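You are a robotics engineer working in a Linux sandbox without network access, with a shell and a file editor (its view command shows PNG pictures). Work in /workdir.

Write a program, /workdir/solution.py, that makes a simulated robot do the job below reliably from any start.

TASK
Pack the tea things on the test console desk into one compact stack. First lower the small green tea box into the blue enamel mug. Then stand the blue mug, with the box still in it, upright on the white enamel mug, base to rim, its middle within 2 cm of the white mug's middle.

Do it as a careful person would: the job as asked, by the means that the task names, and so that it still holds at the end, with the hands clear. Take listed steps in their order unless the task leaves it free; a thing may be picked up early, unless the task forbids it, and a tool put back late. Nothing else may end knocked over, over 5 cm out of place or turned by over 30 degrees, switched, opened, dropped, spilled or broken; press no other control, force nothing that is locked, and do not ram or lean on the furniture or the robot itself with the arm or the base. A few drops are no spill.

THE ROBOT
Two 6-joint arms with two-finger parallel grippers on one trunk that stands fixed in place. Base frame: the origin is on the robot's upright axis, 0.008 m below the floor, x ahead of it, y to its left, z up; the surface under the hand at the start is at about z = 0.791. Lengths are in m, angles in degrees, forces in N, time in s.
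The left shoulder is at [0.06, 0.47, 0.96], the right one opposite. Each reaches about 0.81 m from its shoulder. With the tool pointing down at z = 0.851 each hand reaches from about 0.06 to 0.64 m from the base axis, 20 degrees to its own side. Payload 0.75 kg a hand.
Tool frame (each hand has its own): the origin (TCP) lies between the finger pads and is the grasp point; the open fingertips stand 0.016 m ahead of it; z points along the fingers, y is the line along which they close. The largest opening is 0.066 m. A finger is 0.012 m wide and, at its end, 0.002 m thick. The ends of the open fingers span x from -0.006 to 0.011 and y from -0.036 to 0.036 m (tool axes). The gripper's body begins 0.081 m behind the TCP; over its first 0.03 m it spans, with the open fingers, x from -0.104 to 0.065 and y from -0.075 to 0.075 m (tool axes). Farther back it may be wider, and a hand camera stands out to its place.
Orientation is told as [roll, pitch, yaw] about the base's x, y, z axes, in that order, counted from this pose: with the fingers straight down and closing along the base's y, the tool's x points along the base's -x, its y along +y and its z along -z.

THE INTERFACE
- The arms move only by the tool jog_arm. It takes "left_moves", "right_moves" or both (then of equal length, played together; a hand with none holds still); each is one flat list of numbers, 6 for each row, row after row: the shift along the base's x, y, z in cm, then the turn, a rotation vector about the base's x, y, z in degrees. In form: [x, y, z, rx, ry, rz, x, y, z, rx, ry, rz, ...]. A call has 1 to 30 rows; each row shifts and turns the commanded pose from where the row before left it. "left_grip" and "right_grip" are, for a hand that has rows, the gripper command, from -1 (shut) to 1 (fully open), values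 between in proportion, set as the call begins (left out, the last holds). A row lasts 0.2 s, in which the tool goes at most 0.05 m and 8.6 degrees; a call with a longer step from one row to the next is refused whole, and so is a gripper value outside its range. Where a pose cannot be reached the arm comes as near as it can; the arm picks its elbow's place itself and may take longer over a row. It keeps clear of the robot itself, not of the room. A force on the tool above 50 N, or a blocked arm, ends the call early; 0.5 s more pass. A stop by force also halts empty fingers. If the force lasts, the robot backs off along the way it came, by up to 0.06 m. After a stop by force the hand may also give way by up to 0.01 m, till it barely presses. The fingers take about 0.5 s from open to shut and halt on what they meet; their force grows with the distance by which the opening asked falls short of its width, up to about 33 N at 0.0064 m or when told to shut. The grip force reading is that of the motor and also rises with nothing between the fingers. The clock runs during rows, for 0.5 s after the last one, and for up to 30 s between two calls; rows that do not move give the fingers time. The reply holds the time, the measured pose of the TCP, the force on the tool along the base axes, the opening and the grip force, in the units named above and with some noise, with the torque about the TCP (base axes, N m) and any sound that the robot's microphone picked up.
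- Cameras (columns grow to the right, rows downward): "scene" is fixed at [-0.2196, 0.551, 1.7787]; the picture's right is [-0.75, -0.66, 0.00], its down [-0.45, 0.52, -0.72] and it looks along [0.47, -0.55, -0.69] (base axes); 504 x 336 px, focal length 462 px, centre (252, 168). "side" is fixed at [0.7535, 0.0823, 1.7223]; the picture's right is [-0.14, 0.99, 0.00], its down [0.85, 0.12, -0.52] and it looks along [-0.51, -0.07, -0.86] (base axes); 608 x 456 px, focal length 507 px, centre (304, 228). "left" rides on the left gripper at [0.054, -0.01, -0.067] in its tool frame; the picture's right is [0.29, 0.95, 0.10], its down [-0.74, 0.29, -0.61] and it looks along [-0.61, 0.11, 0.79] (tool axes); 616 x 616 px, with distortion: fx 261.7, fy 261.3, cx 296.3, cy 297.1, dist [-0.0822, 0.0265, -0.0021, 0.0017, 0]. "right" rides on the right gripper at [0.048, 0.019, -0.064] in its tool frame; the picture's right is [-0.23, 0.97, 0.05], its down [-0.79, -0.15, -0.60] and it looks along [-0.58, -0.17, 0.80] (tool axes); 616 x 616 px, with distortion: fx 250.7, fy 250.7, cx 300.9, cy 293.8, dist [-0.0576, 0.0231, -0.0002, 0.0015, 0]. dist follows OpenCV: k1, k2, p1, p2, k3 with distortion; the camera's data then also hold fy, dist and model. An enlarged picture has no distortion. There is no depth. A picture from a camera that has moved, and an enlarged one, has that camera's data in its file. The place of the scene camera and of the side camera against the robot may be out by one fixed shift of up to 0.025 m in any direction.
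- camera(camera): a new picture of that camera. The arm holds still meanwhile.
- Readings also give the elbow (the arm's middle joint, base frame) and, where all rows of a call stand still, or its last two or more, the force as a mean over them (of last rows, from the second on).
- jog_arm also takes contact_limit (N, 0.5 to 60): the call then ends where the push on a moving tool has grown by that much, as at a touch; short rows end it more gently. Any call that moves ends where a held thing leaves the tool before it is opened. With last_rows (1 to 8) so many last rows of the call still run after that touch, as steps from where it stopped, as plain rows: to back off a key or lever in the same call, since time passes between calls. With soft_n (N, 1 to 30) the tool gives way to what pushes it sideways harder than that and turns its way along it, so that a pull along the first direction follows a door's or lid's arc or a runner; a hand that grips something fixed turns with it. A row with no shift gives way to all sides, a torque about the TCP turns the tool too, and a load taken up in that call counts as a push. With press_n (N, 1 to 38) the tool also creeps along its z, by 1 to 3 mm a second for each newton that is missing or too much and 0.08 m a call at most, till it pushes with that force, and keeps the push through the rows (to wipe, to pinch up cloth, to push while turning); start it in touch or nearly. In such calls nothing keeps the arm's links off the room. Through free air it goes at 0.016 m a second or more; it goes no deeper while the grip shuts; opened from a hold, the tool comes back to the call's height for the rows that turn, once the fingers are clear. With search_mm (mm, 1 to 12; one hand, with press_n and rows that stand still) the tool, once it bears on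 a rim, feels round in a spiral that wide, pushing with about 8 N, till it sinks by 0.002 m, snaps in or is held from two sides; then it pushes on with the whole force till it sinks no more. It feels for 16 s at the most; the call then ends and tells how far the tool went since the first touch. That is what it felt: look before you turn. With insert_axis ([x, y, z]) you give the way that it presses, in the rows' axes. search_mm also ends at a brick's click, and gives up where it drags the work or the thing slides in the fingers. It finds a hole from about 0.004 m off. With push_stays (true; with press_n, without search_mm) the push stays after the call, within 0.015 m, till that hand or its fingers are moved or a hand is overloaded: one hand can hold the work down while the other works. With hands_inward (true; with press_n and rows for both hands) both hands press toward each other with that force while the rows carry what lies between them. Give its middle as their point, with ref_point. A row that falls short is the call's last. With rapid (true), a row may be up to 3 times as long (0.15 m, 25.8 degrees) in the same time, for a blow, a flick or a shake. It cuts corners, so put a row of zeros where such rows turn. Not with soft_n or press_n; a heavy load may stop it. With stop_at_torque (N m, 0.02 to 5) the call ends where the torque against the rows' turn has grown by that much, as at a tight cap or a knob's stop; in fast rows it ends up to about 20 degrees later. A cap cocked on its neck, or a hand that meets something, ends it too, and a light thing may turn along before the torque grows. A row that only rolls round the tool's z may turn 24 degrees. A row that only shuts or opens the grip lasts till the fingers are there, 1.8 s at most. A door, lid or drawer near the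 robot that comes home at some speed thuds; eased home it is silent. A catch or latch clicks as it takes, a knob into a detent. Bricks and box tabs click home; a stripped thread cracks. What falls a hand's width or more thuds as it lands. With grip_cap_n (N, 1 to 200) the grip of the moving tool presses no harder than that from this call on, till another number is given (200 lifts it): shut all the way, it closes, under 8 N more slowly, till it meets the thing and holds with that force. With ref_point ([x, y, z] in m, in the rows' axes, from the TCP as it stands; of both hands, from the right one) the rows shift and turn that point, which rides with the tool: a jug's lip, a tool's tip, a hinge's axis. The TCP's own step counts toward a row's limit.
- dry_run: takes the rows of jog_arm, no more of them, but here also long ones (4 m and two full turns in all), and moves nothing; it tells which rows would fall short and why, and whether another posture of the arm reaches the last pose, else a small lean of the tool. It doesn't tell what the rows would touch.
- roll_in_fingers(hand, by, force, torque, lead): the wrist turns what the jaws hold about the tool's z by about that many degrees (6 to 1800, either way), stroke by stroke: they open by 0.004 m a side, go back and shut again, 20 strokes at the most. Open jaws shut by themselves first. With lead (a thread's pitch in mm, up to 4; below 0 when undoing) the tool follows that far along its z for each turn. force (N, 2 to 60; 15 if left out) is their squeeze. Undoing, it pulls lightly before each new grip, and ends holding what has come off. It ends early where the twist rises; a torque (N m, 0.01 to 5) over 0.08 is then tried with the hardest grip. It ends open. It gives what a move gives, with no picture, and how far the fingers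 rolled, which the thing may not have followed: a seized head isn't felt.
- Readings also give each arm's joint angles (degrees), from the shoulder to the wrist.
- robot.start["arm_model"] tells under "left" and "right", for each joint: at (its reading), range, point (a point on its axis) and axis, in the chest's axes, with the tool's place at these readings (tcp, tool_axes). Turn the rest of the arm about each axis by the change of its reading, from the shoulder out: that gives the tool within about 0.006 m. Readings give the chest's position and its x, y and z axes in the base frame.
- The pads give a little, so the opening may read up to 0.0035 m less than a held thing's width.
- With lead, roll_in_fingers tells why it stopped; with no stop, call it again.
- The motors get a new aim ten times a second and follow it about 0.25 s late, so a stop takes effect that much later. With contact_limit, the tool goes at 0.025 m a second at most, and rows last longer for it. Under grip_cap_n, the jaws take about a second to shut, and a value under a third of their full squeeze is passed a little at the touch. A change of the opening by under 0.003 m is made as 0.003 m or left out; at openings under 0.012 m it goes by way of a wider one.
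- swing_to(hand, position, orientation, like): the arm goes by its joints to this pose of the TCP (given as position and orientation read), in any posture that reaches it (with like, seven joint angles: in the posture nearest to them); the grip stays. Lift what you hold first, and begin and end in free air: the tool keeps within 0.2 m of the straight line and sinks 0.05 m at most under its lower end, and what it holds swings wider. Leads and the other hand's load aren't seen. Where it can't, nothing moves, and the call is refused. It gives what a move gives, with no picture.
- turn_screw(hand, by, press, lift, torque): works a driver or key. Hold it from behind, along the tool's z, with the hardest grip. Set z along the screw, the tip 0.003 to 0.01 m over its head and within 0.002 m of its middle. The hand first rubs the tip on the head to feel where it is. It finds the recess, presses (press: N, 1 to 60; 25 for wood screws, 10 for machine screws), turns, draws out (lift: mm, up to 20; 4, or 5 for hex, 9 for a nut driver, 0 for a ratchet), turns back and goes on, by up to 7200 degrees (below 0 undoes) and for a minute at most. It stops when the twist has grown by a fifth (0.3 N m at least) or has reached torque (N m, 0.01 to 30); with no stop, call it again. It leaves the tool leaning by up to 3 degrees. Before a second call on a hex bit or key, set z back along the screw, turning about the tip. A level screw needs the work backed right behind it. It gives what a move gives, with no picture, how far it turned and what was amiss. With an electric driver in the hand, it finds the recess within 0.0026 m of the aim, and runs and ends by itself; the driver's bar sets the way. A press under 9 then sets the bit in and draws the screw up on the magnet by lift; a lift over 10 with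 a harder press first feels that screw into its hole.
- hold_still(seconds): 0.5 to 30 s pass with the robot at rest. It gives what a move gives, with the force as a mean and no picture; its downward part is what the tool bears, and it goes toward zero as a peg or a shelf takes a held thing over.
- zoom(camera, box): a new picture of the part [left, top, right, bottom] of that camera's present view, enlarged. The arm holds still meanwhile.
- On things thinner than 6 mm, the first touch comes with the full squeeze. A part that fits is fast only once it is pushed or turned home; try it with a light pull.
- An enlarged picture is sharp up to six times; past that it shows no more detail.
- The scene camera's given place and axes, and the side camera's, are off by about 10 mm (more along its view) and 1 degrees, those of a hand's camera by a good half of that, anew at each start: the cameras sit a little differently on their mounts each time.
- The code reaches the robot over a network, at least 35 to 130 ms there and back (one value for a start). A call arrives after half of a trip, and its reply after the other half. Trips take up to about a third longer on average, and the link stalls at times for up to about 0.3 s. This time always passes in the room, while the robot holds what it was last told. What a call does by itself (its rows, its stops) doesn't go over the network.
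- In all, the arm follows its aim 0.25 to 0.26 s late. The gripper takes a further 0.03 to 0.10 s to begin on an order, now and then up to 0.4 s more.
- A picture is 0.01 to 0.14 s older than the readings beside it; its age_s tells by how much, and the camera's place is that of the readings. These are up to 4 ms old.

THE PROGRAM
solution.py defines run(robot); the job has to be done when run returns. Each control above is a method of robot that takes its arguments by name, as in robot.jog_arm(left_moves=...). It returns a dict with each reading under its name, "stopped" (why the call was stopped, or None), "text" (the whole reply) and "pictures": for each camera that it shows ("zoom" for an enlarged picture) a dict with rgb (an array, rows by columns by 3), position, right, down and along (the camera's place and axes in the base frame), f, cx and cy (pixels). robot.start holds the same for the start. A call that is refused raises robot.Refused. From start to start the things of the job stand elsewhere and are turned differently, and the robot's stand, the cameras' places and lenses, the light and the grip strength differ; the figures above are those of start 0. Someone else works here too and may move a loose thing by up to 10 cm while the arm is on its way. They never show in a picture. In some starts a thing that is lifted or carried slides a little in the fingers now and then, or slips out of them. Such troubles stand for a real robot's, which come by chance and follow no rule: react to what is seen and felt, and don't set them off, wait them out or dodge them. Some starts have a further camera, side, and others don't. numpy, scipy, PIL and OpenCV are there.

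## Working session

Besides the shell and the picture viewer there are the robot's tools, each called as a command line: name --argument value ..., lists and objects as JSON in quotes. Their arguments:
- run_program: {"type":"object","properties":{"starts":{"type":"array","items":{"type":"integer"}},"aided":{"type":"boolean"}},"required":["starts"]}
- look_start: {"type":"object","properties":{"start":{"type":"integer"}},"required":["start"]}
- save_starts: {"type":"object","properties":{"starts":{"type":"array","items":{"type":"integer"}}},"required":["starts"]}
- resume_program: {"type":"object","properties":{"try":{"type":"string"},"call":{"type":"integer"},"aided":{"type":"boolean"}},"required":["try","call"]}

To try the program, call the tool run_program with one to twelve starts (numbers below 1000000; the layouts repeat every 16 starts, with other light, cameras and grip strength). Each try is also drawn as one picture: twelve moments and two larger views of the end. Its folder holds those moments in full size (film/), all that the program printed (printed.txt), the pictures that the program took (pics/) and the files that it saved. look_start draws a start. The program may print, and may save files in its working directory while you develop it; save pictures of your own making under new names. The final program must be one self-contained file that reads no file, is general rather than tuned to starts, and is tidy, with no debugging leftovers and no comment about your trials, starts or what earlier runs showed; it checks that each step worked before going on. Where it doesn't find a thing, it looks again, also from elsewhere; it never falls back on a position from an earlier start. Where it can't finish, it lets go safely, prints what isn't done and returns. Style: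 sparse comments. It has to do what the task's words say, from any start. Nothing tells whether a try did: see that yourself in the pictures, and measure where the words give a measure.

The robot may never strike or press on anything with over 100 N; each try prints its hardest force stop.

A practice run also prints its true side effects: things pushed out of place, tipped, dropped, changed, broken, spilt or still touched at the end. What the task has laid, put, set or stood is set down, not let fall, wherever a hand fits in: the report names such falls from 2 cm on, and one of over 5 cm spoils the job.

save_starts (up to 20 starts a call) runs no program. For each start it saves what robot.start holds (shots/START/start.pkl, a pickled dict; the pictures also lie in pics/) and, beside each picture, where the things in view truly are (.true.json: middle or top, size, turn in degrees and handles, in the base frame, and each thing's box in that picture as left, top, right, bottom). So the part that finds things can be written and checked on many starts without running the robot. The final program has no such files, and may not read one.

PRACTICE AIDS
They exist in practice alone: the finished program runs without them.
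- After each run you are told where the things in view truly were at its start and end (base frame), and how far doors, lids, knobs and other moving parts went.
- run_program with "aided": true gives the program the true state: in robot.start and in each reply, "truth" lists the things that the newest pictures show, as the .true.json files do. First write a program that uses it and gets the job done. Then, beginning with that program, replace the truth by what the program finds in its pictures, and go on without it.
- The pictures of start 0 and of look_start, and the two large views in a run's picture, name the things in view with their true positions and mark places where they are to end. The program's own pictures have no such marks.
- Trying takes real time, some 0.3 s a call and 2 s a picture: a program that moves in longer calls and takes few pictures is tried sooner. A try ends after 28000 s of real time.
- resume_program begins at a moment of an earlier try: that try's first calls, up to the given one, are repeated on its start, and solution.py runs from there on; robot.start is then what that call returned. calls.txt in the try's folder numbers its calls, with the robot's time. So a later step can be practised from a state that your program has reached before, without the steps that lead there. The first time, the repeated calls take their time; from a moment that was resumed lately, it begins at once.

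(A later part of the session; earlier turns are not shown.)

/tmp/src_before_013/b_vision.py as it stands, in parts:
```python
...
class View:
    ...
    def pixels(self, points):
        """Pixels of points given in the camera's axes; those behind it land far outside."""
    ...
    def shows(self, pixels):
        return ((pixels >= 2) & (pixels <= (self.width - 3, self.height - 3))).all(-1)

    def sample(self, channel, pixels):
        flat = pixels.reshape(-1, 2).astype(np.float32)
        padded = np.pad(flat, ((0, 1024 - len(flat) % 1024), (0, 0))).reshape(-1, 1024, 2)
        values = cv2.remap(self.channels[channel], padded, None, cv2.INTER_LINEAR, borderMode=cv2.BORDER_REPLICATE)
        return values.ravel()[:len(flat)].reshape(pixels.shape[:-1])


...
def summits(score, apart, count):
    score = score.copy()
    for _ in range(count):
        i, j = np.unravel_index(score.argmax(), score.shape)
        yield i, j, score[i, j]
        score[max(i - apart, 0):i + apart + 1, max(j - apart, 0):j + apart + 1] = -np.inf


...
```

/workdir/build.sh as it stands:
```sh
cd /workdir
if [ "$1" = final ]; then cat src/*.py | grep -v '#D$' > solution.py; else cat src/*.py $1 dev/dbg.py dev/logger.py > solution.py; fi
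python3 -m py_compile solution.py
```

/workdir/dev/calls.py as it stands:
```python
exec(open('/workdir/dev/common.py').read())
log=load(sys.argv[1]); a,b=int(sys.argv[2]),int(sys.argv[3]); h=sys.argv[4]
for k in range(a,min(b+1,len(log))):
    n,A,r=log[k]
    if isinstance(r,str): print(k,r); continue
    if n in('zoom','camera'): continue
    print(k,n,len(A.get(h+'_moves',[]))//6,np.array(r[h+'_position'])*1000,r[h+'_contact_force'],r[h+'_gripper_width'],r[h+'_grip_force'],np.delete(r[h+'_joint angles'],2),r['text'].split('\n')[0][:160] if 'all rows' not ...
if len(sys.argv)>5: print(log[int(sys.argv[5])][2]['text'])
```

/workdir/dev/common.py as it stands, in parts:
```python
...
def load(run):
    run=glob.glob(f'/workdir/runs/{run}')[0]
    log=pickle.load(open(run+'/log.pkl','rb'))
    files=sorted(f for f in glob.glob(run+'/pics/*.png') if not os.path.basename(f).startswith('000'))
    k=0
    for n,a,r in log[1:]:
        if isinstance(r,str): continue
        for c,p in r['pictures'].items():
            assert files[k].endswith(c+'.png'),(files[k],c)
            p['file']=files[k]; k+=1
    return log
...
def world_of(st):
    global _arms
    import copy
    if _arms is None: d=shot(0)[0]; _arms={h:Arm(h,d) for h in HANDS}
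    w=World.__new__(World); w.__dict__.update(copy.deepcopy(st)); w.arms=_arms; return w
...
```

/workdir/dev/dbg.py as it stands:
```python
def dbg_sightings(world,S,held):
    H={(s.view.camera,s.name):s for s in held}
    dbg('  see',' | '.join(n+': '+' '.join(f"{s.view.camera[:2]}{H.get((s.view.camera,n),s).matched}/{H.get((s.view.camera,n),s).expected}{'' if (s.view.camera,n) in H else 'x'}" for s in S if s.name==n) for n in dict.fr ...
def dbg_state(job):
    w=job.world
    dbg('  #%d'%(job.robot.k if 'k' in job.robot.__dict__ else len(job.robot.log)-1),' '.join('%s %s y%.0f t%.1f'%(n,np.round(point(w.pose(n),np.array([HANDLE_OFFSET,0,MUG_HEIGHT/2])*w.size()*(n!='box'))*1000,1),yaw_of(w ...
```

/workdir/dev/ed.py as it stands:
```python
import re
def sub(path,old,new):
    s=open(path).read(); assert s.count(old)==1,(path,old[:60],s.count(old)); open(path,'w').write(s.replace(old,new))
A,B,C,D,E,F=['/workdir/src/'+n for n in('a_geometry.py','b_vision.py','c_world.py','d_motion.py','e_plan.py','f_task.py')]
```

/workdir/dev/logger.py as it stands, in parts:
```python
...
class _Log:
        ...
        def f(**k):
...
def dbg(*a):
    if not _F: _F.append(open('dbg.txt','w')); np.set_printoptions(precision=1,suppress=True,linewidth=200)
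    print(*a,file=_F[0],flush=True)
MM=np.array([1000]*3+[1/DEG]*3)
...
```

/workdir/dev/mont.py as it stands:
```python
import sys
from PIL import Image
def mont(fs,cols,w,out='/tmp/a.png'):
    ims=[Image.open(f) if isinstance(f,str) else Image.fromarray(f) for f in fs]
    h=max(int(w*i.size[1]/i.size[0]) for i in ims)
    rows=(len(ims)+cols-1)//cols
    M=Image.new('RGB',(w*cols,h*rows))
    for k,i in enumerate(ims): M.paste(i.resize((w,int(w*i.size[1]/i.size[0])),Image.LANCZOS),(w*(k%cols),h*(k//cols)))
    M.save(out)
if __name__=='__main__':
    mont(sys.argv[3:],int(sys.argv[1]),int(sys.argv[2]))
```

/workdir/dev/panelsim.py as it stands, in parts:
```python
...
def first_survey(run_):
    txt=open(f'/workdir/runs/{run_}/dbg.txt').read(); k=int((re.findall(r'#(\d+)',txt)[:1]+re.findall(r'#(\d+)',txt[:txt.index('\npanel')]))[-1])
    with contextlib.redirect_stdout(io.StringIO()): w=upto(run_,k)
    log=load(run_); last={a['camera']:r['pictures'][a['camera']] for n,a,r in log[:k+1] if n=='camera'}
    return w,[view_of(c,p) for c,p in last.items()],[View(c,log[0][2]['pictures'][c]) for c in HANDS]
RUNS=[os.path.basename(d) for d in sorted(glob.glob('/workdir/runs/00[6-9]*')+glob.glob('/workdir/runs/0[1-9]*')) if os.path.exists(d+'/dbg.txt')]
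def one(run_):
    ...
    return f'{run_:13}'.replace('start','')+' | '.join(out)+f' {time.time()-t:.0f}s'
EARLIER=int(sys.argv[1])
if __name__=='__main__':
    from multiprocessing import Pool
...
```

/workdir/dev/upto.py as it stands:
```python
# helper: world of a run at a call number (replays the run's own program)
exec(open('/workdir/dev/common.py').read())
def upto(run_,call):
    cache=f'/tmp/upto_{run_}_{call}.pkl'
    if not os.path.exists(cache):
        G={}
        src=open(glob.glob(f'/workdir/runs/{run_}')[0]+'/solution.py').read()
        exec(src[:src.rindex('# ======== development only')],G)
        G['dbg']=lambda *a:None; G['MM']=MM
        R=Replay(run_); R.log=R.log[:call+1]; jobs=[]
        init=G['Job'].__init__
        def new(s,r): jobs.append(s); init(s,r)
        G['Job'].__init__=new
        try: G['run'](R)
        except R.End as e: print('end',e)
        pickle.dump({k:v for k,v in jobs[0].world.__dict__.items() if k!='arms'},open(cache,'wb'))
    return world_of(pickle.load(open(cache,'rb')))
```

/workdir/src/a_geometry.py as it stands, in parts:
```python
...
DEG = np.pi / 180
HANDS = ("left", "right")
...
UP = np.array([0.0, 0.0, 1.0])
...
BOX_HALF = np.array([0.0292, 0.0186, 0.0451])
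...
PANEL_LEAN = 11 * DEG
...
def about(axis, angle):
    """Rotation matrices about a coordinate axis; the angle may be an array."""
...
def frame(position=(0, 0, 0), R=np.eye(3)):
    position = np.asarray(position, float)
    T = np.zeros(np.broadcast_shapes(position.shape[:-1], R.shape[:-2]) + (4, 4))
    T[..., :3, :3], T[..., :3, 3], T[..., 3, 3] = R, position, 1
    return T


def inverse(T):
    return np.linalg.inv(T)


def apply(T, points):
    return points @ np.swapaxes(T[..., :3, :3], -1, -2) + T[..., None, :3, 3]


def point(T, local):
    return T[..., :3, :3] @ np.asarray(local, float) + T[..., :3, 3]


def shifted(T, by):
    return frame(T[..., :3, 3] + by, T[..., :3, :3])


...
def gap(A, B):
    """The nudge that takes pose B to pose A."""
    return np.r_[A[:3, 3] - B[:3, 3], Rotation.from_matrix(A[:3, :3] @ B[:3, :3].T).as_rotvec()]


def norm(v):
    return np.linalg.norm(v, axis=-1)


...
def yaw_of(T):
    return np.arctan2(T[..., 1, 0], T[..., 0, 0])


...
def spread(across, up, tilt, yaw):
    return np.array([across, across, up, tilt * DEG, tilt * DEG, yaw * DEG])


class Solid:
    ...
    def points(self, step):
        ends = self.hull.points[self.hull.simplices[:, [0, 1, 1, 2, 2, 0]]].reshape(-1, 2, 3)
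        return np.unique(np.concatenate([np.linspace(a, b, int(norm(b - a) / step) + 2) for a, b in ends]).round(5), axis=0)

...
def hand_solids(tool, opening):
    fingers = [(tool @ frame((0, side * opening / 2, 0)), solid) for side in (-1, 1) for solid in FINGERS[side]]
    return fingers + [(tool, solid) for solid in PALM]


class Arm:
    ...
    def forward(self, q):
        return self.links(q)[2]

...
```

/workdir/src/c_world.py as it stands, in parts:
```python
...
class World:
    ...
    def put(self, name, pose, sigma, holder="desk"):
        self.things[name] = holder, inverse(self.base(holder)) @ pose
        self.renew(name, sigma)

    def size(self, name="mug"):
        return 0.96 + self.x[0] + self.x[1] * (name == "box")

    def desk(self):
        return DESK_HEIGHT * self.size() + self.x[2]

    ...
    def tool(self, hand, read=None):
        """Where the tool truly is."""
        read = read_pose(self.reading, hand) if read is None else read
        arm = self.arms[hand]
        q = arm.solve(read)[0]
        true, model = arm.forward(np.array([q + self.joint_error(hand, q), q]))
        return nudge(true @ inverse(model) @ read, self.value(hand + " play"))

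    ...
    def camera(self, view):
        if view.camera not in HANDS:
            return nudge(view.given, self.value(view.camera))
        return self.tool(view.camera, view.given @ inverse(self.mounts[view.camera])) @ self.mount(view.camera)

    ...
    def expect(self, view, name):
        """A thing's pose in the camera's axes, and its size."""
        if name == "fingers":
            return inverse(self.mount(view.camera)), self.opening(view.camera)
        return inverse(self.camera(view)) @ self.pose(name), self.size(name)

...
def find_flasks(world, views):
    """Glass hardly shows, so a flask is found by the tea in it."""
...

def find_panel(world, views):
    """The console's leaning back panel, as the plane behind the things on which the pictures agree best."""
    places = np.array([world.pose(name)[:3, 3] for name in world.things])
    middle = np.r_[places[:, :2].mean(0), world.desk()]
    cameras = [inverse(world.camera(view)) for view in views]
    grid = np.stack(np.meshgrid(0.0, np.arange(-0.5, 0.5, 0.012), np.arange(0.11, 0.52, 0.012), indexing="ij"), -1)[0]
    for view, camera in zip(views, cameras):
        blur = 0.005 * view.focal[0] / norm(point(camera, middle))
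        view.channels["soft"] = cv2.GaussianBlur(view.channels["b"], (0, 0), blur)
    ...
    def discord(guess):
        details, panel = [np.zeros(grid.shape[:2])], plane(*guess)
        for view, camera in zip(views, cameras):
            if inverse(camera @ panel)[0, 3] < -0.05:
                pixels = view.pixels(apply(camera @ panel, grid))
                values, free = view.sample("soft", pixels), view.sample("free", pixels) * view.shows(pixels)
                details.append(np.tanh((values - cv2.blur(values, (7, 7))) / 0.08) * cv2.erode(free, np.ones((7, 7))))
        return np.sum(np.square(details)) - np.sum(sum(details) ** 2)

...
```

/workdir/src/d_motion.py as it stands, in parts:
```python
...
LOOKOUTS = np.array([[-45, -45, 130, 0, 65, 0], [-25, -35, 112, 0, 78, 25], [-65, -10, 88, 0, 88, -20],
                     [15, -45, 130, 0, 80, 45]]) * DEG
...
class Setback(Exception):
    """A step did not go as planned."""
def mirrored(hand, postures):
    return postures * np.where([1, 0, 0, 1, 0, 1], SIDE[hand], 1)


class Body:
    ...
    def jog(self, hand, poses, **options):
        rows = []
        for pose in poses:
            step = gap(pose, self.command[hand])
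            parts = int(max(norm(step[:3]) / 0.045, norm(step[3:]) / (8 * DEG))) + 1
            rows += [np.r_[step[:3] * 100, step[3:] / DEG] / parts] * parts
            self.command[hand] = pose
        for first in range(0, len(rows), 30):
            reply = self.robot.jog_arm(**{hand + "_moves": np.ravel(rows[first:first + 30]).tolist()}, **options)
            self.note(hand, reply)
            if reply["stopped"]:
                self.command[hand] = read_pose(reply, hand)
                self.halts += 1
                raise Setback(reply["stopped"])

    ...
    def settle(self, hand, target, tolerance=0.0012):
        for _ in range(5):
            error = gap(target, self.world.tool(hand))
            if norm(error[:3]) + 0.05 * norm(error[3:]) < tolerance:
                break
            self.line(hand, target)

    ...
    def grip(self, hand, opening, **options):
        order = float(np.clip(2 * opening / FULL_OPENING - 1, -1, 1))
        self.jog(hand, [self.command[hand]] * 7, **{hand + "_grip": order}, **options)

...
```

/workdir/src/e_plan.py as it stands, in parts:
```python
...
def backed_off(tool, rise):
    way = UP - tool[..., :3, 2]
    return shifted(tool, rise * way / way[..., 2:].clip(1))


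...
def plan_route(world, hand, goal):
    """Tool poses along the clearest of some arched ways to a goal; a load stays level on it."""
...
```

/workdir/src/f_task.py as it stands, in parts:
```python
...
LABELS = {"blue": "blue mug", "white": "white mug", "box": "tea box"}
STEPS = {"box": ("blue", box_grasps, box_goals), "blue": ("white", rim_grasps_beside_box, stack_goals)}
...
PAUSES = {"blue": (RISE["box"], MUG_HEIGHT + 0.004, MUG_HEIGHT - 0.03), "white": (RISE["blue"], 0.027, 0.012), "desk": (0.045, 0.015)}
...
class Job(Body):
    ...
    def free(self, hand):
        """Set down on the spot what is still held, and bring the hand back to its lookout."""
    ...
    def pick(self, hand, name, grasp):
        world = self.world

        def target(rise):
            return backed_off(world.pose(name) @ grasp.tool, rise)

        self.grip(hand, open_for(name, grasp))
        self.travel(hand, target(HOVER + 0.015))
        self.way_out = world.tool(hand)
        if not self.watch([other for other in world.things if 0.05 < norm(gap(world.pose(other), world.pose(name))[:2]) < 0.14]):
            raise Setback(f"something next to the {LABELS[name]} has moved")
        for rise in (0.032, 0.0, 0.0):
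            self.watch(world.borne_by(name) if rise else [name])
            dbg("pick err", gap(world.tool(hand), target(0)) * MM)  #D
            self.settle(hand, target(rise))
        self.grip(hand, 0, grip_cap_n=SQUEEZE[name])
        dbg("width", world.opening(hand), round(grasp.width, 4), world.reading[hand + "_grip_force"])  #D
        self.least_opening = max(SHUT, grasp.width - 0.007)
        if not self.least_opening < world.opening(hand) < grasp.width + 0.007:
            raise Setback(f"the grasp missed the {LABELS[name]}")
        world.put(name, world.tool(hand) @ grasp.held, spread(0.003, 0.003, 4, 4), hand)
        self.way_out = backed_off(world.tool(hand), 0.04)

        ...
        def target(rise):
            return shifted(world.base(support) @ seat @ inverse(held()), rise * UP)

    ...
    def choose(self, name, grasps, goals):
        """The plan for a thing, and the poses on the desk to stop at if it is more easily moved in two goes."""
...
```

```bash
cd /workdir && python3 - <<'EOF'
exec(open('/workdir/dev/ed.py').read())
sub(C,"cv2.blur(values, (7, 7))) / 0.08) * cv2.erode(free, np.ones((7, 7)))","cv2.blur(values, (1, 7))) / 0.08) * cv2.erode(free, np.ones((7, 3)))")
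EOF
export OMP_NUM_THREADS=1 OPENBLAS_NUM_THREADS=1; for e in 0 1; do timeout 280 python3 dev/panelsim.py $e 013_start25 007_start7 012_start23 010_start105 007_start3 012_start30 010_start101 007_start13 010_start108 011_start26 2>&1 | tail -12; done
cat > /tmp/t.py <<'EOF'
import sys; sys.argv=['',0]; __name__='x'
exec(open('/workdir/dev/panelsim.py').read())
ims=[]
for r,yaw,d in (('013_start25',-5.2,.675),('007_start7',4.5,.676),('012_start23',4.3,.677)):
    w,views,earlier=first_survey(r); R=about(2,yaw*DEG); P=frame(R@[d,0,w.desk()],R@about(1,PANEL_LEAN))
    grid=np.stack(np.meshgrid(0.0,-np.arange(-0.6,0.6,0.004),np.arange(0.6,0,-0.004),indexing='ij'),-1)[0].transpose(1,0,2)
    for v in views+earlier:
        px=v.pixels(apply(inverse(w.camera(v))@P,grid)); ims.append((np.stack([v.sample(c,px) for c in('r','grey','b')],-1)*v.shows(px)[...,None]*170).clip(0,255).astype(np.uint8))
mont(ims,6,300)
EOF
python3 /tmp/t.py
```

```text
013_25  -5.4 0.676 -297 0.87 | -5.4 0.676 -297 0.58 | -5.4 0.676 -297 0.63 1s
007_7   18.8 0.546 -819 0.98 | 4.4 0.677 -469 0.49 | 4.4 0.677 -468 0.47 1s
012_23  4.2 0.677 -666 0.77 | 4.2 0.677 -461 0.6 | 4.2 0.677 -461 0.57 1s
010_105 -4.3 0.671 -479 0.63 | -4.3 0.671 -479 0.63 | -4.3 0.671 -261 0.61 1s
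007_3   -1.9 0.602 -556 0.64 | -1.9 0.601 -434 0.55 | -1.9 0.601 -434 0.55 1s
012_30  1.2 0.638 -771 0.44 | 1.4 0.638 -659 0.46 | 1.4 0.638 -659 0.46 1s
010_101 -4.8 0.486 -323 0.97 | 28.4 0.697 -314 0.98 | 28.4 0.697 -315 0.69 1s
007_13  47.4 0.528 -644 0.66 | 47.6 0.527 -432 0.64 | 47.6 0.527 -432 0.63 1s
010_108 -5.0 0.527 -503 0.7 | -5.0 0.527 -491 0.72 | -5.1 0.528 -303 0.79 1s
011_26  41.8 0.57 -932 0.48 | 41.8 0.57 -932 0.48 | 42.0 0.568 -550 0.58 1s
013_25  -5.5 0.676 -421 0.53 | -5.5 0.676 -421 0.49 | -5.5 0.676 -421 0.48 2s
007_7   5.0 0.675 -967 0.84 | 4.4 0.676 -579 0.4 | 4.4 0.676 -579 0.4 2s
012_23  4.3 0.677 -753 0.69 | 4.2 0.678 -547 0.51 | 4.2 0.678 -547 0.45 2s
010_105 -4.2 0.672 -784 0.45 | -4.2 0.672 -784 0.45 | -4.1 0.672 -474 0.47 2s
007_3   -1.8 0.601 -1283 0.47 | -1.7 0.601 -1024 0.38 | -1.7 0.601 -1024 0.38 2s
012_30  1.2 0.638 -1095 0.42 | 1.4 0.637 -946 0.43 | 1.4 0.637 -946 0.43 2s
010_101 -5.1 0.487 -715 0.64 | -5.1 0.487 -702 0.62 | -4.8 0.488 -474 0.65 2s
007_13  47.1 0.531 -1352 0.42 | 48.0 0.523 -1025 0.61 | 48.0 0.523 -1025 0.61 2s
010_108 -5.9 0.528 -990 0.57 | -6.0 0.528 -975 0.58 | -4.8 0.528 -715 0.65 2s
011_26  41.7 0.571 -1477 0.34 | 41.7 0.571 -1477 0.34 | 41.8 0.57 -999 0.47 2s
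```

View /tmp/a.png

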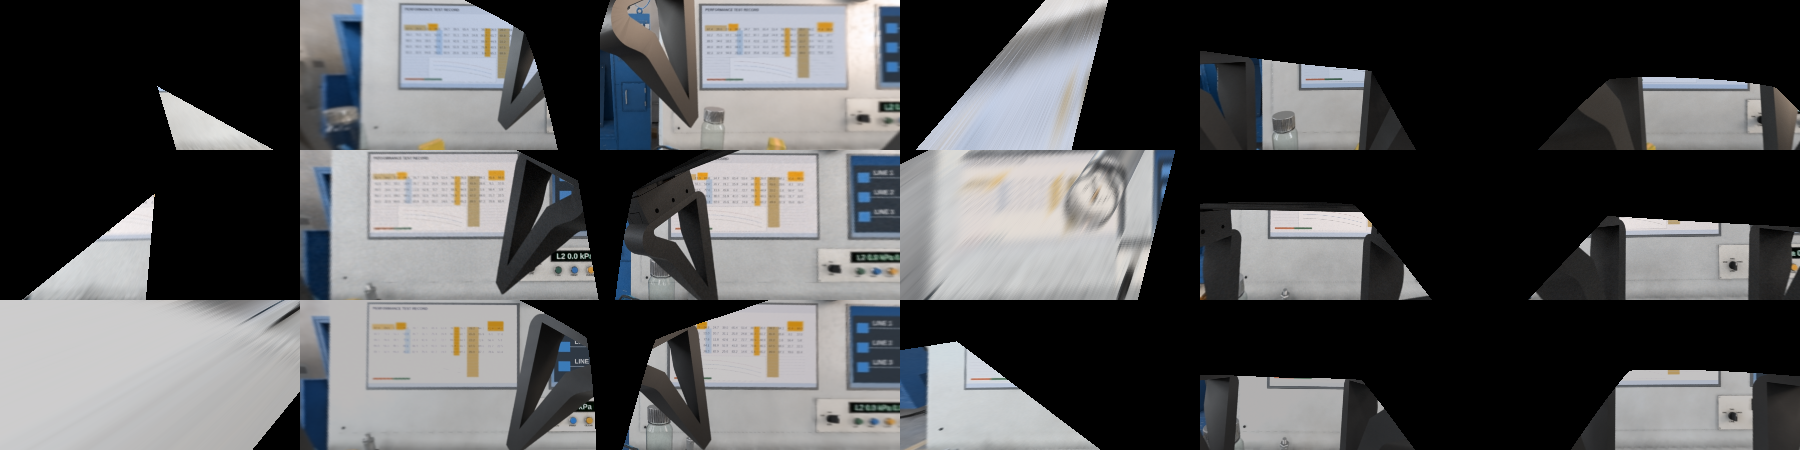

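```bash
cd /workdir && python3 - <<'EOF'
exec(open('/workdir/dev/ed.py').read())
s=open(C).read(); a=s.index('def find_panel(')
s=s[:a]+'''def past_fingers(world, view):
    """Mask of the part of a picture that the camera's own fingers leave free."""
    mask = np.ones((view.height, view.width), np.float32)
    if view.camera in HANDS:
        for pose, solid in hand_solids(*world.expect(view, "fingers"))[:4]:
            pixels = view.pixels(apply(pose, solid.points(0.001)))
            if view.shows(pixels).any():
                cv2.fillConvexPoly(mask, cv2.convexHull(pixels[view.shows(pixels)].astype(np.int32)), 0)
    return mask


def find_panel(world, views):
    """The console's leaning back panel, as the plane behind the things on which upright edges agree best."""
    places = np.array([world.pose(name)[:3, 3] for name in world.things])
    middle = np.r_[places[:, :2].mean(0), world.desk()]
    cameras = [inverse(world.camera(view)) for view in views]
    grid = np.stack(np.meshgrid(0.0, np.arange(-0.55, 0.55, 0.01), np.arange(0.11, 0.56, 0.014), indexing="ij"), -1)[0]
    for view, camera in zip(views, cameras):
        blur = 0.005 * view.focal[0] / norm(point(camera, middle))
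        view.channels.update(soft=cv2.GaussianBlur(view.channels["b"], (0, 0), blur), free=past_fingers(world, view))

    def plane(yaw, behind):
        normal = about(2, yaw)[:, 0]
        return frame(middle + normal * (behind + ((places - middle) @ normal).max()), about(2, yaw) @ about(1, PANEL_LEAN))

    def discord(guess):
        details, others, panel = [], -1, plane(*guess)
        for view, camera in zip(views, cameras):
            pixels = view.pixels(apply(camera @ panel, grid))
            values, in_front = view.sample("soft", pixels), np.clip(-inverse(camera @ panel)[0, 3] / 0.2, 0, 1)
            weight = in_front * cv2.erode(view.sample("free", pixels) * view.shows(pixels), np.ones((7, 3)))
            details.append(weight * np.tanh((values - cv2.blur(values, (1, 7))) / GAIN))
            others += weight
        return np.sum(np.square(details) * (1 + LAM * others.clip(0))) - np.sum(sum(details) ** 2)

    guesses = np.stack(np.meshgrid(np.arange(-68, 69, 3) * DEG, np.arange(0.02, 0.3, 0.008), indexing="ij"), -1)
    simplex = np.array([[0, 0], [2 * DEG, 0], [0, 0.005]])
    fits = [minimize(discord, guesses[i, j], method="Nelder-Mead", options={"initial_simplex": guesses[i, j] + simplex, "maxfev": 30})
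            for i, j, _ in summits(-np.apply_along_axis(discord, -1, guesses), 3, 5)]
    best = min(fits, key=lambda fit: fit.fun)
    world.panel = plane(*best.x)
    dbg("panel", round(best.x[0] / DEG, 1), round(world.panel[:3, 3] @ about(2, best.x[0])[:, 0], 3), round(best.fun), round(min([f.fun for f in fits if norm((f.x - best.x) * (0.2, 1)) > 0.025] + [0]) / best.fun, 2))  #D


'''
open(C,'w').write(s)
sub('/workdir/dev/panelsim.py',"EARLIER=int(sys.argv[1])","EARLIER=int(sys.argv[1]); LAM=float(os.environ.get('LAM',0)); GAIN=float(os.environ.get('GAIN',.08))")
EOF
export OMP_NUM_THREADS=1 OPENBLAS_NUM_THREADS=1; for p in "0.2 0.08" "0.2 0.04"; do set -- $p; echo $p; LAM=$1 GAIN=$2 timeout 280 python3 dev/panelsim.py 1 013_start25 007_start7 012_start23 010_start105 010_start101 007_start13 010_start108 011_start26 2>&1 | tail -12; done
```

```text
0.2 0.08
013_25  -4.9 0.675 -312 0.32 | -4.8 0.675 -318 0.32 | -4.8 0.675 -318 0.35 2s
007_7   5.0 0.675 -453 0.19 | 4.9 0.675 -391 0.27 | 4.9 0.675 -391 0.3 2s
012_23  4.8 0.676 -521 0.27 | 4.8 0.677 -405 0.28 | 4.7 0.677 -405 0.34 3s
010_105 -4.7 0.671 -464 0.29 | -4.7 0.671 -464 0.15 | -4.7 0.671 -308 0.26 3s
010_101 -5.6 0.486 -507 0.33 | -5.6 0.486 -497 0.43 | -5.5 0.487 -311 0.29 3s
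007_13  48.1 0.521 -832 0.01 | 48.0 0.523 -616 0.25 | 47.7 0.526 -622 0.26 3s
010_108 -5.8 0.527 -601 0.18 | -5.7 0.527 -602 0.28 | -5.7 0.527 -467 0.33 3s
011_26  42.1 0.569 -982 0.12 | 42.1 0.569 -982 0.12 | 42.4 0.566 -647 0.24 3s
0.2 0.04
013_25  -4.7 0.675 -456 0.25 | -4.8 0.675 -465 0.24 | -4.8 0.675 -465 0.29 3s
007_7   5.0 0.675 -642 0.26 | 4.8 0.675 -539 0.25 | 4.8 0.675 -541 0.26 3s
012_23  4.8 0.676 -788 0.3 | 4.8 0.676 -552 0.22 | 4.8 0.676 -552 0.33 2s
010_105 -4.8 0.67 -729 0.34 | -4.8 0.67 -729 0.35 | -4.7 0.671 -451 0.29 2s
010_101 -5.6 0.486 -749 0.24 | -5.6 0.486 -733 0.34 | -5.6 0.486 -491 0.25 3s
007_13  48.0 0.523 -1299 0.06 | 48.0 0.523 -1016 0.31 | 47.7 0.526 -1024 0.3 3s
010_108 -5.7 0.527 -914 0.14 | -5.6 0.527 -909 0.32 | -5.7 0.527 -669 0.4 3s
011_26  42.0 0.569 -1461 0.09 | 42.0 0.569 -1461 0.09 | 42.2 0.567 -1016 0.19 3s
```

```bash
cd /workdir && python3 - <<'EOF'
exec(open('/workdir/dev/ed.py').read())
sub(C,'/ GAIN','/ 0.05'); sub(C,'LAM *','0.25 *')
sub(F,'find_panel(world, views)','find_panel(world, views + earlier)')
EOF
export OMP_NUM_THREADS=1 OPENBLAS_NUM_THREADS=1; timeout 560 python3 dev/panelsim.py 1 2>&1 | awk '{printf "%s %s %s %s|%s %s %s; ", $1,$2,$3,$5,$7,$8,$10}'
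```

```text
(no output)
```

```bash
cd /workdir && python3 dev/calls.py 013_start23 76 106 left 88;  python3 dev/calls.py 013_start23 138 156 left
```

```text
76 jog_arm 7 [ 220.7  308.9 1070.9] [-5.7, 2.4, -10.5] 0.066 0.1 [ 45.1 -50.4 134.4   0.   58.3  -0.1] time: 107.6
77 jog_arm 0 [ 220.7  308.9 1070.9] [-5.5, 2.9, -9.2] 0.066 0.1 [ 45.1 -50.4 134.4   0.   58.3  -0.1] time: 109.8
78 jog_arm 30 [397.9 149.1 985.1] [-15.2, 13.5, -7.6] 0.066 0.0 [ 44.3  23.5  71.7  -1.9  86.9 135.1] time: 116.5
79 jog_arm 8 [424.  126.6 890.4] [4.9, -5.9, 6.6] 0.066 0.0 [ 43.   40.4  61.7   0.9  87.3 154.8] time: 118.7
88 jog_arm 4 [424.2 127.1 867.5] [15.1, -15.8, -0.1] 0.066 0.1 [ 42.8  41.   65.    1.2  82.6 154.4] time: 121.7
89 jog_arm 4 [425.1 128.7 865. ] [18.8, -18.8, -1.1] 0.066 0.0 [ 42.5  40.7  65.9   1.5  81.7 153.9] time: 123.1
90 jog_arm 4 [425.9 128.9 868.8] [19.6, -18.2, -0.9] 0.066 0.0 [ 42.2  40.3  65.9   2.1  81.7 153.8] time: 124.5
91 jog_arm 4 [425.2 129.  870.5] [20.0, -17.8, -1.5] 0.066 0.1 [ 42.2  39.8  66.5   2.2  81.2 153.5] time: 126.0
92 jog_arm 4 [423.8 128.3 871.8] [19.1, -19.0, -1.5] 0.066 0.0 [ 42.1  39.4  67.    2.7  80.9 152.9] time: 127.4
97 jog_arm 4 [422.7 123.5 855.3] [8.0, -6.5, 3.8] 0.066 0.1 [ 42.4  39.4  70.1   3.3  75.6 152.5] time: 129.5
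98 jog_arm 4 [422.4 124.6 852.5] [11.2, -11.4, 2.3] 0.066 0.1 [ 42.3  39.4  70.7   3.5  75.  152.4] time: 130.9
99 jog_arm 3 [422.4 124.6 852.5] [0.4, -1.4, -0.8] 0.066 0.1 [ 42.3  39.4  70.7   3.5  75.  152.4] time: 132.2
100 jog_arm 3 [421.3 123.9 850.4] [14.9, -13.8, -0.4] 0.066 0.0 [ 42.1  39.4  71.2   4.3  74.4 152. ] time: 133.4
101 jog_arm 3 [419.6 123.6 848.2] [18.0, -16.2, -2.2] 0.066 0.1 [ 42.2  39.4  71.6   4.5  74.1 152.3] time: 134.7
106 jog_arm 3 [419.3 123.7 848.7] [16.9, -16.2, -3.3] 0.066 0.0 [ 42.1  39.1  72.    4.8  73.8 152. ] time: 136.6
time: 121.7
left_position: [0.4242, 0.1271, 0.8675]
left_orientation: [4.7, -7.3, 111.6]
left_contact_force: [15.1, -15.8, -0.1]
left_mean force: [14.24, -13.71, 0.73]
left_ft_torque: [0.39, 0.24, 0.01]
left_gripper_width: 0.066
left_grip_force: 0.1
left_joint angles: [42.8, 41.0, 0.0, 65.0, 1.2, 82.6, 154.4]
left_elbow: [0.2371, 0.306, 1.147]
right_position: [0.2163, -0.2217, 1.1223]
right_orientation: [-0.3, -54.6, 58.2]
right_contact_force: [1.0, -1.8, 7.6]
right_mean force: [0.94, -1.44, 7.93]
right_ft_torque: [-0.37, 0.22, 0.01]
right_gripper_width: 0.066
right_grip_force: 0.0
right_joint angles: [57.8, -44.7, 0.0, 130.3, 0.0, 39.8, -0.3]
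right_elbow: [-0.0299, -0.613, 1.215]
left joints allow a turn about the tool's z of: [330.0, -20.0]
chest position: [-0.0001, 0.0001, 0.9598]
chest axes: [[1.0, 0.0, 0.0], [0.0, 1.0, 0.0], [0.0, 0.0, 1.0]]
138 jog_arm 0 [ 211.8  305.7 1079.1] [-1.1, -1.0, -0.2] 0.066 0.1 [ 44.4 -48.4 130.5   3.5  64.1  -2.8] time: 198.9
139 jog_arm 30 [387.5 143.1 999.4] [-13.3, 12.8, -7.1] 0.066 0.1 [ 41.8  16.6  80.    7.5  77.3 127.2] time: 205.5
140 jog_arm 8 [414.6 120.3 904.6] [4.0, -2.9, 6.1] 0.066 0.1 [ 41.8  31.1  75.    7.2  73.  147.9] time: 207.8
149 jog_arm 4 [416.7 111.6 876.2] [2.5, 0.0, 5.1] 0.066 0.0 [ 42.7  34.   75.6   6.6  68.9 147.9] time: 210.7
150 jog_arm 3 [418.9 114.4 873. ] [-7.5, 5.4, 1.5] 0.066 0.0 [ 42.5  34.3  75.6   6.1  68.9 148.2] time: 211.9
151 jog_arm 3 [418.7 118.2 869.5] [-15.7, 13.5, -0.9] 0.066 0.0 [ 42.3  34.7  75.5   5.7  69.5 148.5] time: 213.1
152 jog_arm 3 [419.  119.7 868.7] [-13.9, 11.6, 0.6] 0.066 0.1 [ 42.3  35.1  75.1   5.3  70.3 148.9] time: 214.3
153 jog_arm 3 [419.9 120.5 866.9] [-16.9, 14.3, -0.6] 0.066 0.0 [ 42.3  35.4  74.8   5.   70.5 148.6] time: 215.6
```

```bash
cd /workdir && cat > /tmp/t.py <<'EOF'
exec(open('/workdir/dev/common.py').read())
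import collections,re
seen=collections.Counter(); ex={}
for d in sorted(glob.glob('/workdir/runs/00[6-9]*')+glob.glob('/workdir/runs/01*')):
    if not os.path.exists(d+'/log.pkl'): continue
    log=pickle.load(open(d+'/log.pkl','rb'))
    for k,(n,a,r) in enumerate(log):
        if isinstance(r,str): seen[r[:80]]+=1; continue
        if n in('zoom','camera','start'): continue
        for l in r['text'].split('\n'):
            if re.match(r'(left|right)_|chest|time',l): continue
            key=re.sub(r'[-\d.]+','#',l)[:200].replace('left','H').replace('right','H'); seen[key]+=1; ex.setdefault(key,[]).append(os.path.basename(d).replace('start','')+':'+str(k))
for k,v in seen.items(): print(v,k,ex.get(k,[])[:8])
EOF
python3 /tmp/t.py; python3 dev/calls.py 013_start23 52 64 left; sed -i "s/except R.End as e: print('end',e)/except (R.End,RuntimeError) as e: print('end',e)/" dev/upto.py
```

```text
3545 H joints allow a turn about the tool's z of: [#, #] ['006_2:2', '006_2:3', '006_2:5', '006_2:6', '006_2:23', '006_2:24', '006_2:29', '006_2:30']
11 stopped in row # (H hand): the held thing H the tool; the commanded pose is now the measured one ['007_0:58', '007_7:121', '008_11:48', '010_109:126', '011_16:49', '011_16:88', '012_18:107', '012_18:166']
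67 stops so far: #, the hardest at # N ['007_1:122', '011_26:204', '011_26:205', '011_26:206', '011_26:207', '011_26:208', '011_26:209', '011_26:210']
3 stopped in row # (H hand): the force on the tool passed its limit at # N (the readings are from after the stop); the commanded pose is now the measured one ['007_1:122', '011_26:204', '012_18:239']
1 stopped in row # (H hand): the force on the tool changed by as much as was asked; the commanded pose now lies on the row's line, as far along as the tool got ['011_26:206']
9 heard: thud ['012_18:55', '012_18:287', '012_19:55', '012_19:101', '012_23:54', '012_30:55', '013_17:58', '013_20:54']
21 the H forearm leant on something, up to # N ['012_18:218', '012_18:219', '012_18:220', '012_18:230', '012_18:231', '012_18:232', '012_18:233', '012_18:234']
9 stops so far: # ['012_18:218', '012_18:219', '012_18:220', '012_18:225', '012_18:230', '012_18:231', '012_18:232', '012_18:233']
4 stopped in row # (H hand): the arm was blocked (forearm on something outside); the commanded pose is now the measured one ['012_18:218', '012_18:253', '012_18:265', '012_18:282']
33 hardest press of base, trunk or arm so far: # N ['012_18:234', '012_18:239', '012_18:240', '012_18:241', '012_18:242', '012_18:243', '012_18:248', '012_18:253']
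1 heard: thud, thud, thud ['012_30:213']
1 H hand out of reach, approached as far as the arm can: row # (row #: the arm is stretched; short by # m and # degrees) ['013_17:57']
1 H hand out of reach, approached as far as the arm can: row # (row #: joint # at its end (# is at the shoulder); short by # m and # degrees) ['013_23:54']
53 jog_arm 4 [469.2 190.2 951.1] [-1.6, 1.7, -9.6] 0.0366 7.4 [34.9 28.  70.8 -1.3 79.5 33.1] time: 55.1
54 jog_arm 5 [468.6 187.2 970.3] [-26.8, 13.4, -7.7] 0.0366 8.2 [ 29.7  54.6  23.   15.4 124.7  33.4] time: 56.8
55 jog_arm 7 [468.6 187.5 972.9] [-22.6, 12.4, -6.9] 0.0567 0.1 [ 29.7  54.6  22.5  15.4 125.1  33.7] time: 59.5
56 jog_arm 7 [468.4 187.2 970.8] [-4.4, 2.7, -2.4] 0.0009 0.1 [ 29.7  54.7  22.8  15.5 125.   33.7] time: 64.8
57 hold_still 0 [468.4 187.2 970.8] [-4.2, 3.4, -2.5] 0.0009 0.1 [ 29.7  54.7  22.8  15.5 125.   33.7] time: 67.0
58 hold_still 0 [468.4 187.2 970.8] [-5.7, 1.1, -2.2] 0.0009 0.1 [ 29.7  54.7  22.8  15.5 125.   33.7] time: 69.2
59 jog_arm 7 [467.8 187.2 967.5] [19.9, -11.1, 4.8] 0.0129 0.0 [ 29.7  54.8  23.4  15.5 124.7  33.7] time: 72.2
60 jog_arm 29 [ 221.8  306.8 1073.7] [-8.1, 4.3, -4.3] 0.0129 0.0 [ 46.9 -51.  134.7  -2.3  56.8   1.6] time: 78.8
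61 jog_arm 7 [ 223.3  306.8 1073.8] [-0.4, 2.7, -0.4] 0.066 0.0 [ 46.4 -50.8 134.7  -2.   56.4   1.1] time: 81.2
62 jog_arm 4 [ 220.7  308.9 1070.8] [-6.4, 3.0, -10.7] 0.066 0.1 [ 45.1 -50.4 134.4   0.   58.2  -0.1] time: 82.6
63 jog_arm 0 [ 220.7  308.9 1070.8] [-6.5, 2.4, -10.2] 0.066 0.0 [ 45.1 -50.4 134.4   0.   58.2  -0.1] time: 84.7
```

```bash
cd /workdir && export OMP_NUM_THREADS=1 OPENBLAS_NUM_THREADS=1; timeout 570 python3 dev/panelsim.py 1 $(ls runs | grep '^00[89]\|^01') 2>&1 | grep '^0' | awk '{printf "%s %s %s %s|%s %s %s; ", $1,$2,$3,$5,$7,$8,$10}'
```

```text
008_0 4.8 0.634 0.26|4.8 0.634 0.27; 008_1 -4.3 0.643 0.03|-4.3 0.643 0.16; 008_11 0.3 0.631 -0.0|0.4 0.631 0.39; 008_4 4.8 0.677 0.26|5.2 0.676 0.18; 008_8 0.9 0.594 0.24|0.9 0.594 0.24; 008_9 -4.9 0.671 -0.0|-4.7 0.673 0.1; 009_12 -6.2 0.531 0.26|-6.1 0.53 0.55; 009_13 48.0 0.526 -0.0|47.9 0.527 0.15; 009_14 1.4 0.639 0.01|1.4 0.64 0.06; 009_15 4.2 0.526 0.27|4.1 0.526 0.25; 009_6 -0.3 0.524 0.29|-0.3 0.524 0.24; 009_8 0.9 0.595 0.21|0.9 0.595 0.21; 010_100 5.2 0.679 0.27|5.2 0.679 0.28; 010_101 -5.6 0.486 0.15|-5.6 0.486 0.3; 010_102 -0.2 0.521 0.0|-0.4 0.521 0.32; 010_103 5.1 0.677 0.05|5.0 0.678 0.47; 010_104 1.1 0.596 0.23|1.1 0.596 0.23; 010_105 -4.7 0.67 0.25|-4.7 0.67 -0.0; 010_106 42.5 0.571 -0.0|43.6 0.565 -0.0; 010_107 0.3 0.627 0.01|0.4 0.627 0.03; 010_108 -5.8 0.527 0.01|-5.8 0.527 0.22; 010_109 48.1 0.526 -0.0|48.0 0.526 0.01; 010_110 1.4 0.64 0.14|1.4 0.64 0.17; 010_111 5.6 0.525 0.04|5.7 0.524 0.42; 011_16 4.2 0.638 0.1|4.2 0.638 0.1; 011_18 4.7 0.549 0.52|4.7 0.549 0.52; 011_21 -4.4 0.647 -0.0|-4.4 0.647 -0.0; 011_26 42.1 0.568 0.03|42.1 0.568 0.03; 012_18 4.4 0.55 0.46|4.4 0.55 0.46; 012_19 -1.1 0.599 0.17|-1.1 0.6 0.29; 012_23 4.8 0.676 0.23|6.0 0.675 0.17; 012_30 0.9 0.637 0.16|0.8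 0.638 0.17; 013_17 -3.9 0.641 -0.0|-3.9 0.641 0.1; 013_20 5.4 0.68 0.16|6.6 0.676 0.25; 013_22 0.3 0.525 -0.0|0.5 0.525 0.39; 013_23 5.0 0.681 0.3|6.2 0.679 0.23; 013_25 -4.8 0.675 0.19|-4.8 0.675 0.14; 013_27 0.9 0.626 0.24|0.9 0.626 0.24; 
```

```bash
cd /workdir && python3 - <<'EOF'
exec(open('/workdir/dev/ed.py').read())
sub(D,'''            if reply["stopped"]:
''','''            if reply["stopped"] or "out of reach" in reply["text"]:
''')
sub(D,'raise Setback(reply["stopped"])','raise Setback(reply["stopped"] or "the arm fell short")')
sub(F,'''            self.settle(hand, target(rise))
        self.grip(hand, 0, grip_cap_n''','''            self.settle(hand, target(rise))
        dbg("pick end", gap(world.tool(hand), target(0)) * MM)  #D
        if norm(gap(world.tool(hand), target(0))[:3]) > 0.008:
            raise Setback(f"the fingers did not get round the {LABELS[name]}")
        self.grip(hand, 0, grip_cap_n''')
EOF
./build.sh
cat > /tmp/t.py <<'EOF'
import sys; sys.argv=['',1]; __name__='x'
exec(open('/workdir/dev/panelsim.py').read())
dbg=lambda *a:None; W={}
for r in ['008_start0','008_start1','012_start18','012_start19']+[f'010_start{s}' for s in range(100,112)]+['011_start21']:
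    w,views,earlier=first_survey(r); find_flasks(w,views+earlier); find_panel(w,views+earlier)
    W[r]={k:v for k,v in w.__dict__.items() if k!='arms'}
    R=about(2,yaw_of(w.panel)); d=w.panel[:3,3]@R[:,0]; s=w.size()
    loc=lambda p:((p@R-[d,0,0])[:2]*1000).astype(int)
    b=w.pose('box')
    print(int(r.split('start')[1])%16,'s%.2f'%s,'yaw %d d %d'%(yaw_of(w.panel)/DEG,d*1000),'box',loc(b[:3,3]),round((yaw_of(b)-yaw_of(w.panel))/DEG%180),'flask',loc(w.flasks[0]),round(1000*norm((w.flasks[0]-b[:3,3])[:2])/s),'blue',loc(w.pose('blue')[:3,3]),round(1000*norm((w.pose('blue')-b)[:2,3])/s),'white',loc(w.pose('white')[:3,3]))
pickle.dump(W,open('/workdir/dev/layouts.pkl','wb'))
EOF
python3 /tmp/t.py; cat runs/010*/dbg.txt runs/009*/dbg.txt | grep -B1 '^width' | grep 'pick err' | tr -d '[]' | awk '{printf "%.1f ", sqrt($3*$3+$4*$4+$5*$5)}'
```

```text
0 s1.00 yaw 4 d 633 box [-63  13] 60 flask [-87 245] 233 blue [-353   90] 299 white [-242 -126]
1 s1.02 yaw -4 d 643 box [-91 103] 92 flask [-80 364] 256 blue [-259  157] 174 white [-290 -130]
2 s0.90 yaw 4 d 549 box [-83  64] 165 flask [-112  225] 182 blue [-287   32] 229 white [-310 -228]
3 s0.89 yaw -1 d 599 box [-113   72] 144 flask [-93 261] 213 blue [-290   39] 201 white [-294 -113]
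4 s1.03 yaw 5 d 679 box [-139  157] 107 flask [-185  277] 125 blue [-299   98] 166 white [-366 -180]
5 s0.94 yaw -5 d 485 box [-37 -10] 27 flask [-77 226] 256 blue [-213  115] 231 white [-239 -291]
6 s0.93 yaw 0 d 521 box [-143  123] 160 flask [-71 239] 147 blue [-277   95] 147 white [-233 -274]
7 s1.02 yaw 5 d 677 box [-195  151] 176 flask [-170  347] 194 blue [-347  133] 150 white [-318 -204]
8 s0.93 yaw 1 d 595 box [-45 206] 129 flask [-139  252] 113 blue [-319  111] 312 white [-312 -250]
9 s1.00 yaw -4 d 670 box [-100  -18] 145 flask [-122  199] 219 blue [-258   76] 184 white [-293 -137]
10 s0.89 yaw 42 d 571 box [-106 -142] 151 flask [-77 -42] 118 blue [-295 -170] 214 white [-221 -531]
11 s1.03 yaw 0 d 627 box [-144   81] 105 flask [-96 207] 132 blue [-291   66] 143 white [-360 -320]
12 s0.91 yaw -5 d 527 box [-56  19] 113 flask [-78 246] 252 blue [-185   67] 152 white [-257 -132]
13 s0.90 yaw 48 d 525 box [-151 -226] 55 flask [-126 -131] 110 blue [-307 -343] 218 white [-309 -617]
14 s1.02 yaw 1 d 639 box [-102   92] 70 flask [-87 346] 249 blue [-316   48] 214 white [-304 -126]
15 s0.90 yaw 5 d 524 box [-80  98] 173 flask [-69 306] 230 blue [-182  163] 134 white [-220  -71]
5 s0.99 yaw -4 d 646 box [-64 151] 16 flask [-77 410] 263 blue [-223  275] 205 white [-282 -153]
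0.5 0.5 0.6 1.4 1.6 0.4 2.5 1.1 1.5 2.9 2.4 1.7 3.8 1.4 3.4 1.5 0.8 0.3 0.9 0.4 1.3 3.8 0.6 0.7 0.9 0.9 1.1 2.9 1.1 0.9 1.3 0.9 1.1 1.5 1.3 2.8 1.0 1.0 0.9 
```

```bash
cd /workdir && cat > dev/layoutsim.py <<'EOF'
exec(open('/workdir/dev/common.py').read())
W=pickle.load(open('/workdir/dev/layouts.pkl','rb')); dbg=lambda *a:None
def tilt(T): return round(np.arccos(-T[2,2])/DEG)
def cluttered(world,views,points): return np.zeros(points.shape[:-1],bool)
def desk_spots(world,_d=desk_spots): return _d(world)[::5]
def layout(seed):
    rng=np.random.default_rng(seed); w=world_of(list(W.values())[rng.integers(len(W))]); s=w.size()
    R=about(2,yaw_of(w.panel)); d=w.panel[:3,3]@R[:,0]; t0=(w.flasks[0]@R)[1]-0.28 if abs(yaw_of(w.panel))>.3 else 0
    t0+=rng.uniform(-.04,.04)
    at=lambda n,t:R@[d+n,t0+t,w.desk()]
    while True:
        box=frame(at(rng.uniform(-.2,-.035),rng.uniform(-.03,.21))+BOX_HALF[2]*s*UP,about(2,rng.uniform(0,6.3)))
        flask=at(rng.uniform(-.19,-.065),rng.uniform(.19,.4)); blue=frame(at(rng.uniform(-.36,-.18)*s,rng.uniform(.02,.2)),R@about(2,rng.uniform(-1.1,0.2)))
        white=frame(at(rng.uniform(-.37,-.22)*s,rng.uniform(-.32,-.07)),about(2,rng.uniform(0,6.3)))
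        if norm((box[:3,3]-flask)[:2])>.108*s and norm((box-blue)[:2,3])>.13*s and norm(blue[:3,3]-flask)>.13 and norm((blue-white)[:2,3])>.15 and min(blue[0,3],white[0,3])>.235: break
    w.flasks=[flask]
    for n,p in(('box',box),('blue',blue),('white',white)): w.put(n,p,spread(.002,.002,2,2))
    return w,f"{seed} s{s:.2f} d{d:.2f} box {((box[:3,3]@R-[d,0,0])[:2]*1000).astype(int)} y{(yaw_of(box)-yaw_of(w.panel))/DEG%180:.0f} fl {((flask-box[:3,3])@R*1000).astype(int)[:2]}"
def one(seed):
    w,line=layout(seed); job=Job.__new__(Job); job.world=w; job.pictures=lambda:[]; worst=0
    for name in('box','blue'):
        support,go,ga=STEPS[name]
        for step in range(3):
            try:
                p,stops=job.choose(name,go(w),ga(w)); worst=max(worst,p.cost)
                T=w.pose(name)@p.grasp.tool; G=p.goal@inverse(p.grasp.held)
                line+=f" [{name} {p.cost:.1f}{p.hand[0]} t{tilt(T)} w{p.grasp.width*1000:.0f}{' relay' if stops else ''}]"
                try:
                    w.tool=lambda hand,read=None: w.arms[p.hand].forward(mirrored(p.hand,LOOKOUTS[0])); line+='a'; plan_route(w,p.hand,backed_off(T,.065))
                    w.tool=lambda hand,read=None: backed_off(T,.04)
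                    w.put(name,w.tool(0)@p.grasp.held,spread(.002,.002,2,2),p.hand); line+='c'
                    plan_route(w,p.hand,shifted(G,PAUSES['desk' if stops else support][0]*UP))
                finally: del w.tool; w.put(name,p.goal,spread(.002,.002,2,2),'blue' if name=='box' and not stops else 'desk')
            except Setback as e: return 999,line+' FAIL '+name+' '+str(e)[:12]
            if not stops: break
    return worst,line
if __name__=='__main__':
    from multiprocessing import Pool
    seeds=range(int(sys.argv[1]),int(sys.argv[2])) if len(sys.argv)==3 else map(int,sys.argv[1].split(','))
    with Pool(2) as p: res=p.map(one,seeds,1)
    c=np.array([r[0] for r in res]); print(np.histogram(c,[0,8,12,16,22,30,998,1000])[0])
    for k,l in sorted(res)[::-1]:
        if k>22 or len(sys.argv)==2: print(l)
EOF
export OMP_NUM_THREADS=1 OPENBLAS_NUM_THREADS=1; time timeout 570 python3 dev/layoutsim.py 0 200
```

```text
[96 40 34 15  9  3  3]
49 s1.00 d0.63 box [-81 201] y20 fl [-106   25] [box 9.4l t9 w37]ac FAIL box no clear way
181 s1.03 d0.63 box [-125  121] y139 fl [  3 236] [box 4.9l t14 w38]ac [blue 6.9l t36 w5]ac FAIL blue no clear way
10 s0.90 d0.53 box [ -63 -428] y137 fl [-109  328] [box 50.6l t51 w33]ac FAIL box no clear way
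195 s1.03 d0.68 box [-38  88] y102 fl [-105   82] [box 38.9l t21 w38]ac [blue 4.4l t36 w4]ac
191 s1.02 d0.64 box [-38 162] y62 fl [-119   73] [box 33.7l t28 w59]ac [blue 3.0r t27 w4]ac
100 s0.90 d0.53 box [-152 -423] y123 fl [ 36 375] [box 31.0l t50 w33]ac [blue 14.3l t9 w3 relay]ac [blue 11.1r t45 w5]ac
179 s0.99 d0.65 box [-41  36] y89 fl [-130  256] [box 28.0r t57 w37]ac [blue 6.3r t45 w5]ac
132 s1.02 d0.64 box [-37 137] y72 fl [-57 119] [box 27.4l t22 w60]ac [blue 4.1r t36 w4]ac
178 s1.00 d0.67 box [-45  31] y172 fl [-53 243] [box 26.8l t57 w37]ac [blue 4.6r t36 w4]ac
7 s0.99 d0.65 box [-72  55] y113 fl [ -8 167] [box 26.4l t42 w37]ac [blue 6.6l t0 w3 relay]ac [blue 1.9r t9 w3]ac
4 s0.91 d0.53 box [-38  -9] y45 fl [-104  368] [box 24.4l t42 w53]ac [blue 15.7r t45 w5]ac
102 s1.02 d0.68 box [-64  48] y62 fl [-67 335] [box 24.0l t35 w59]ac [blue 7.4l t0 w3 relay]ac [blue 2.1r t27 w4]ac
64 s0.93 d0.60 box [-53 -20] y174 fl [-130  390] [box 23.9l t43 w35]ac [blue 7.6l t0 w3 relay]ac [blue 1.9r t18 w3]ac
67 s0.90 d0.53 box [-115 -399] y168 fl [-20 213] [box 23.8l t42 w52]ac [blue 7.1r t36 w4]ac
62 s1.02 d0.68 box [-71  58] y65 fl [ -3 258] [box 23.3l t35 w59]ac [blue 9.2l t18 w3 relay]ac [blue 2.8r t27 w4]ac
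real	5m2.190s
user	9m46.790s
sys	0m8.271s
```

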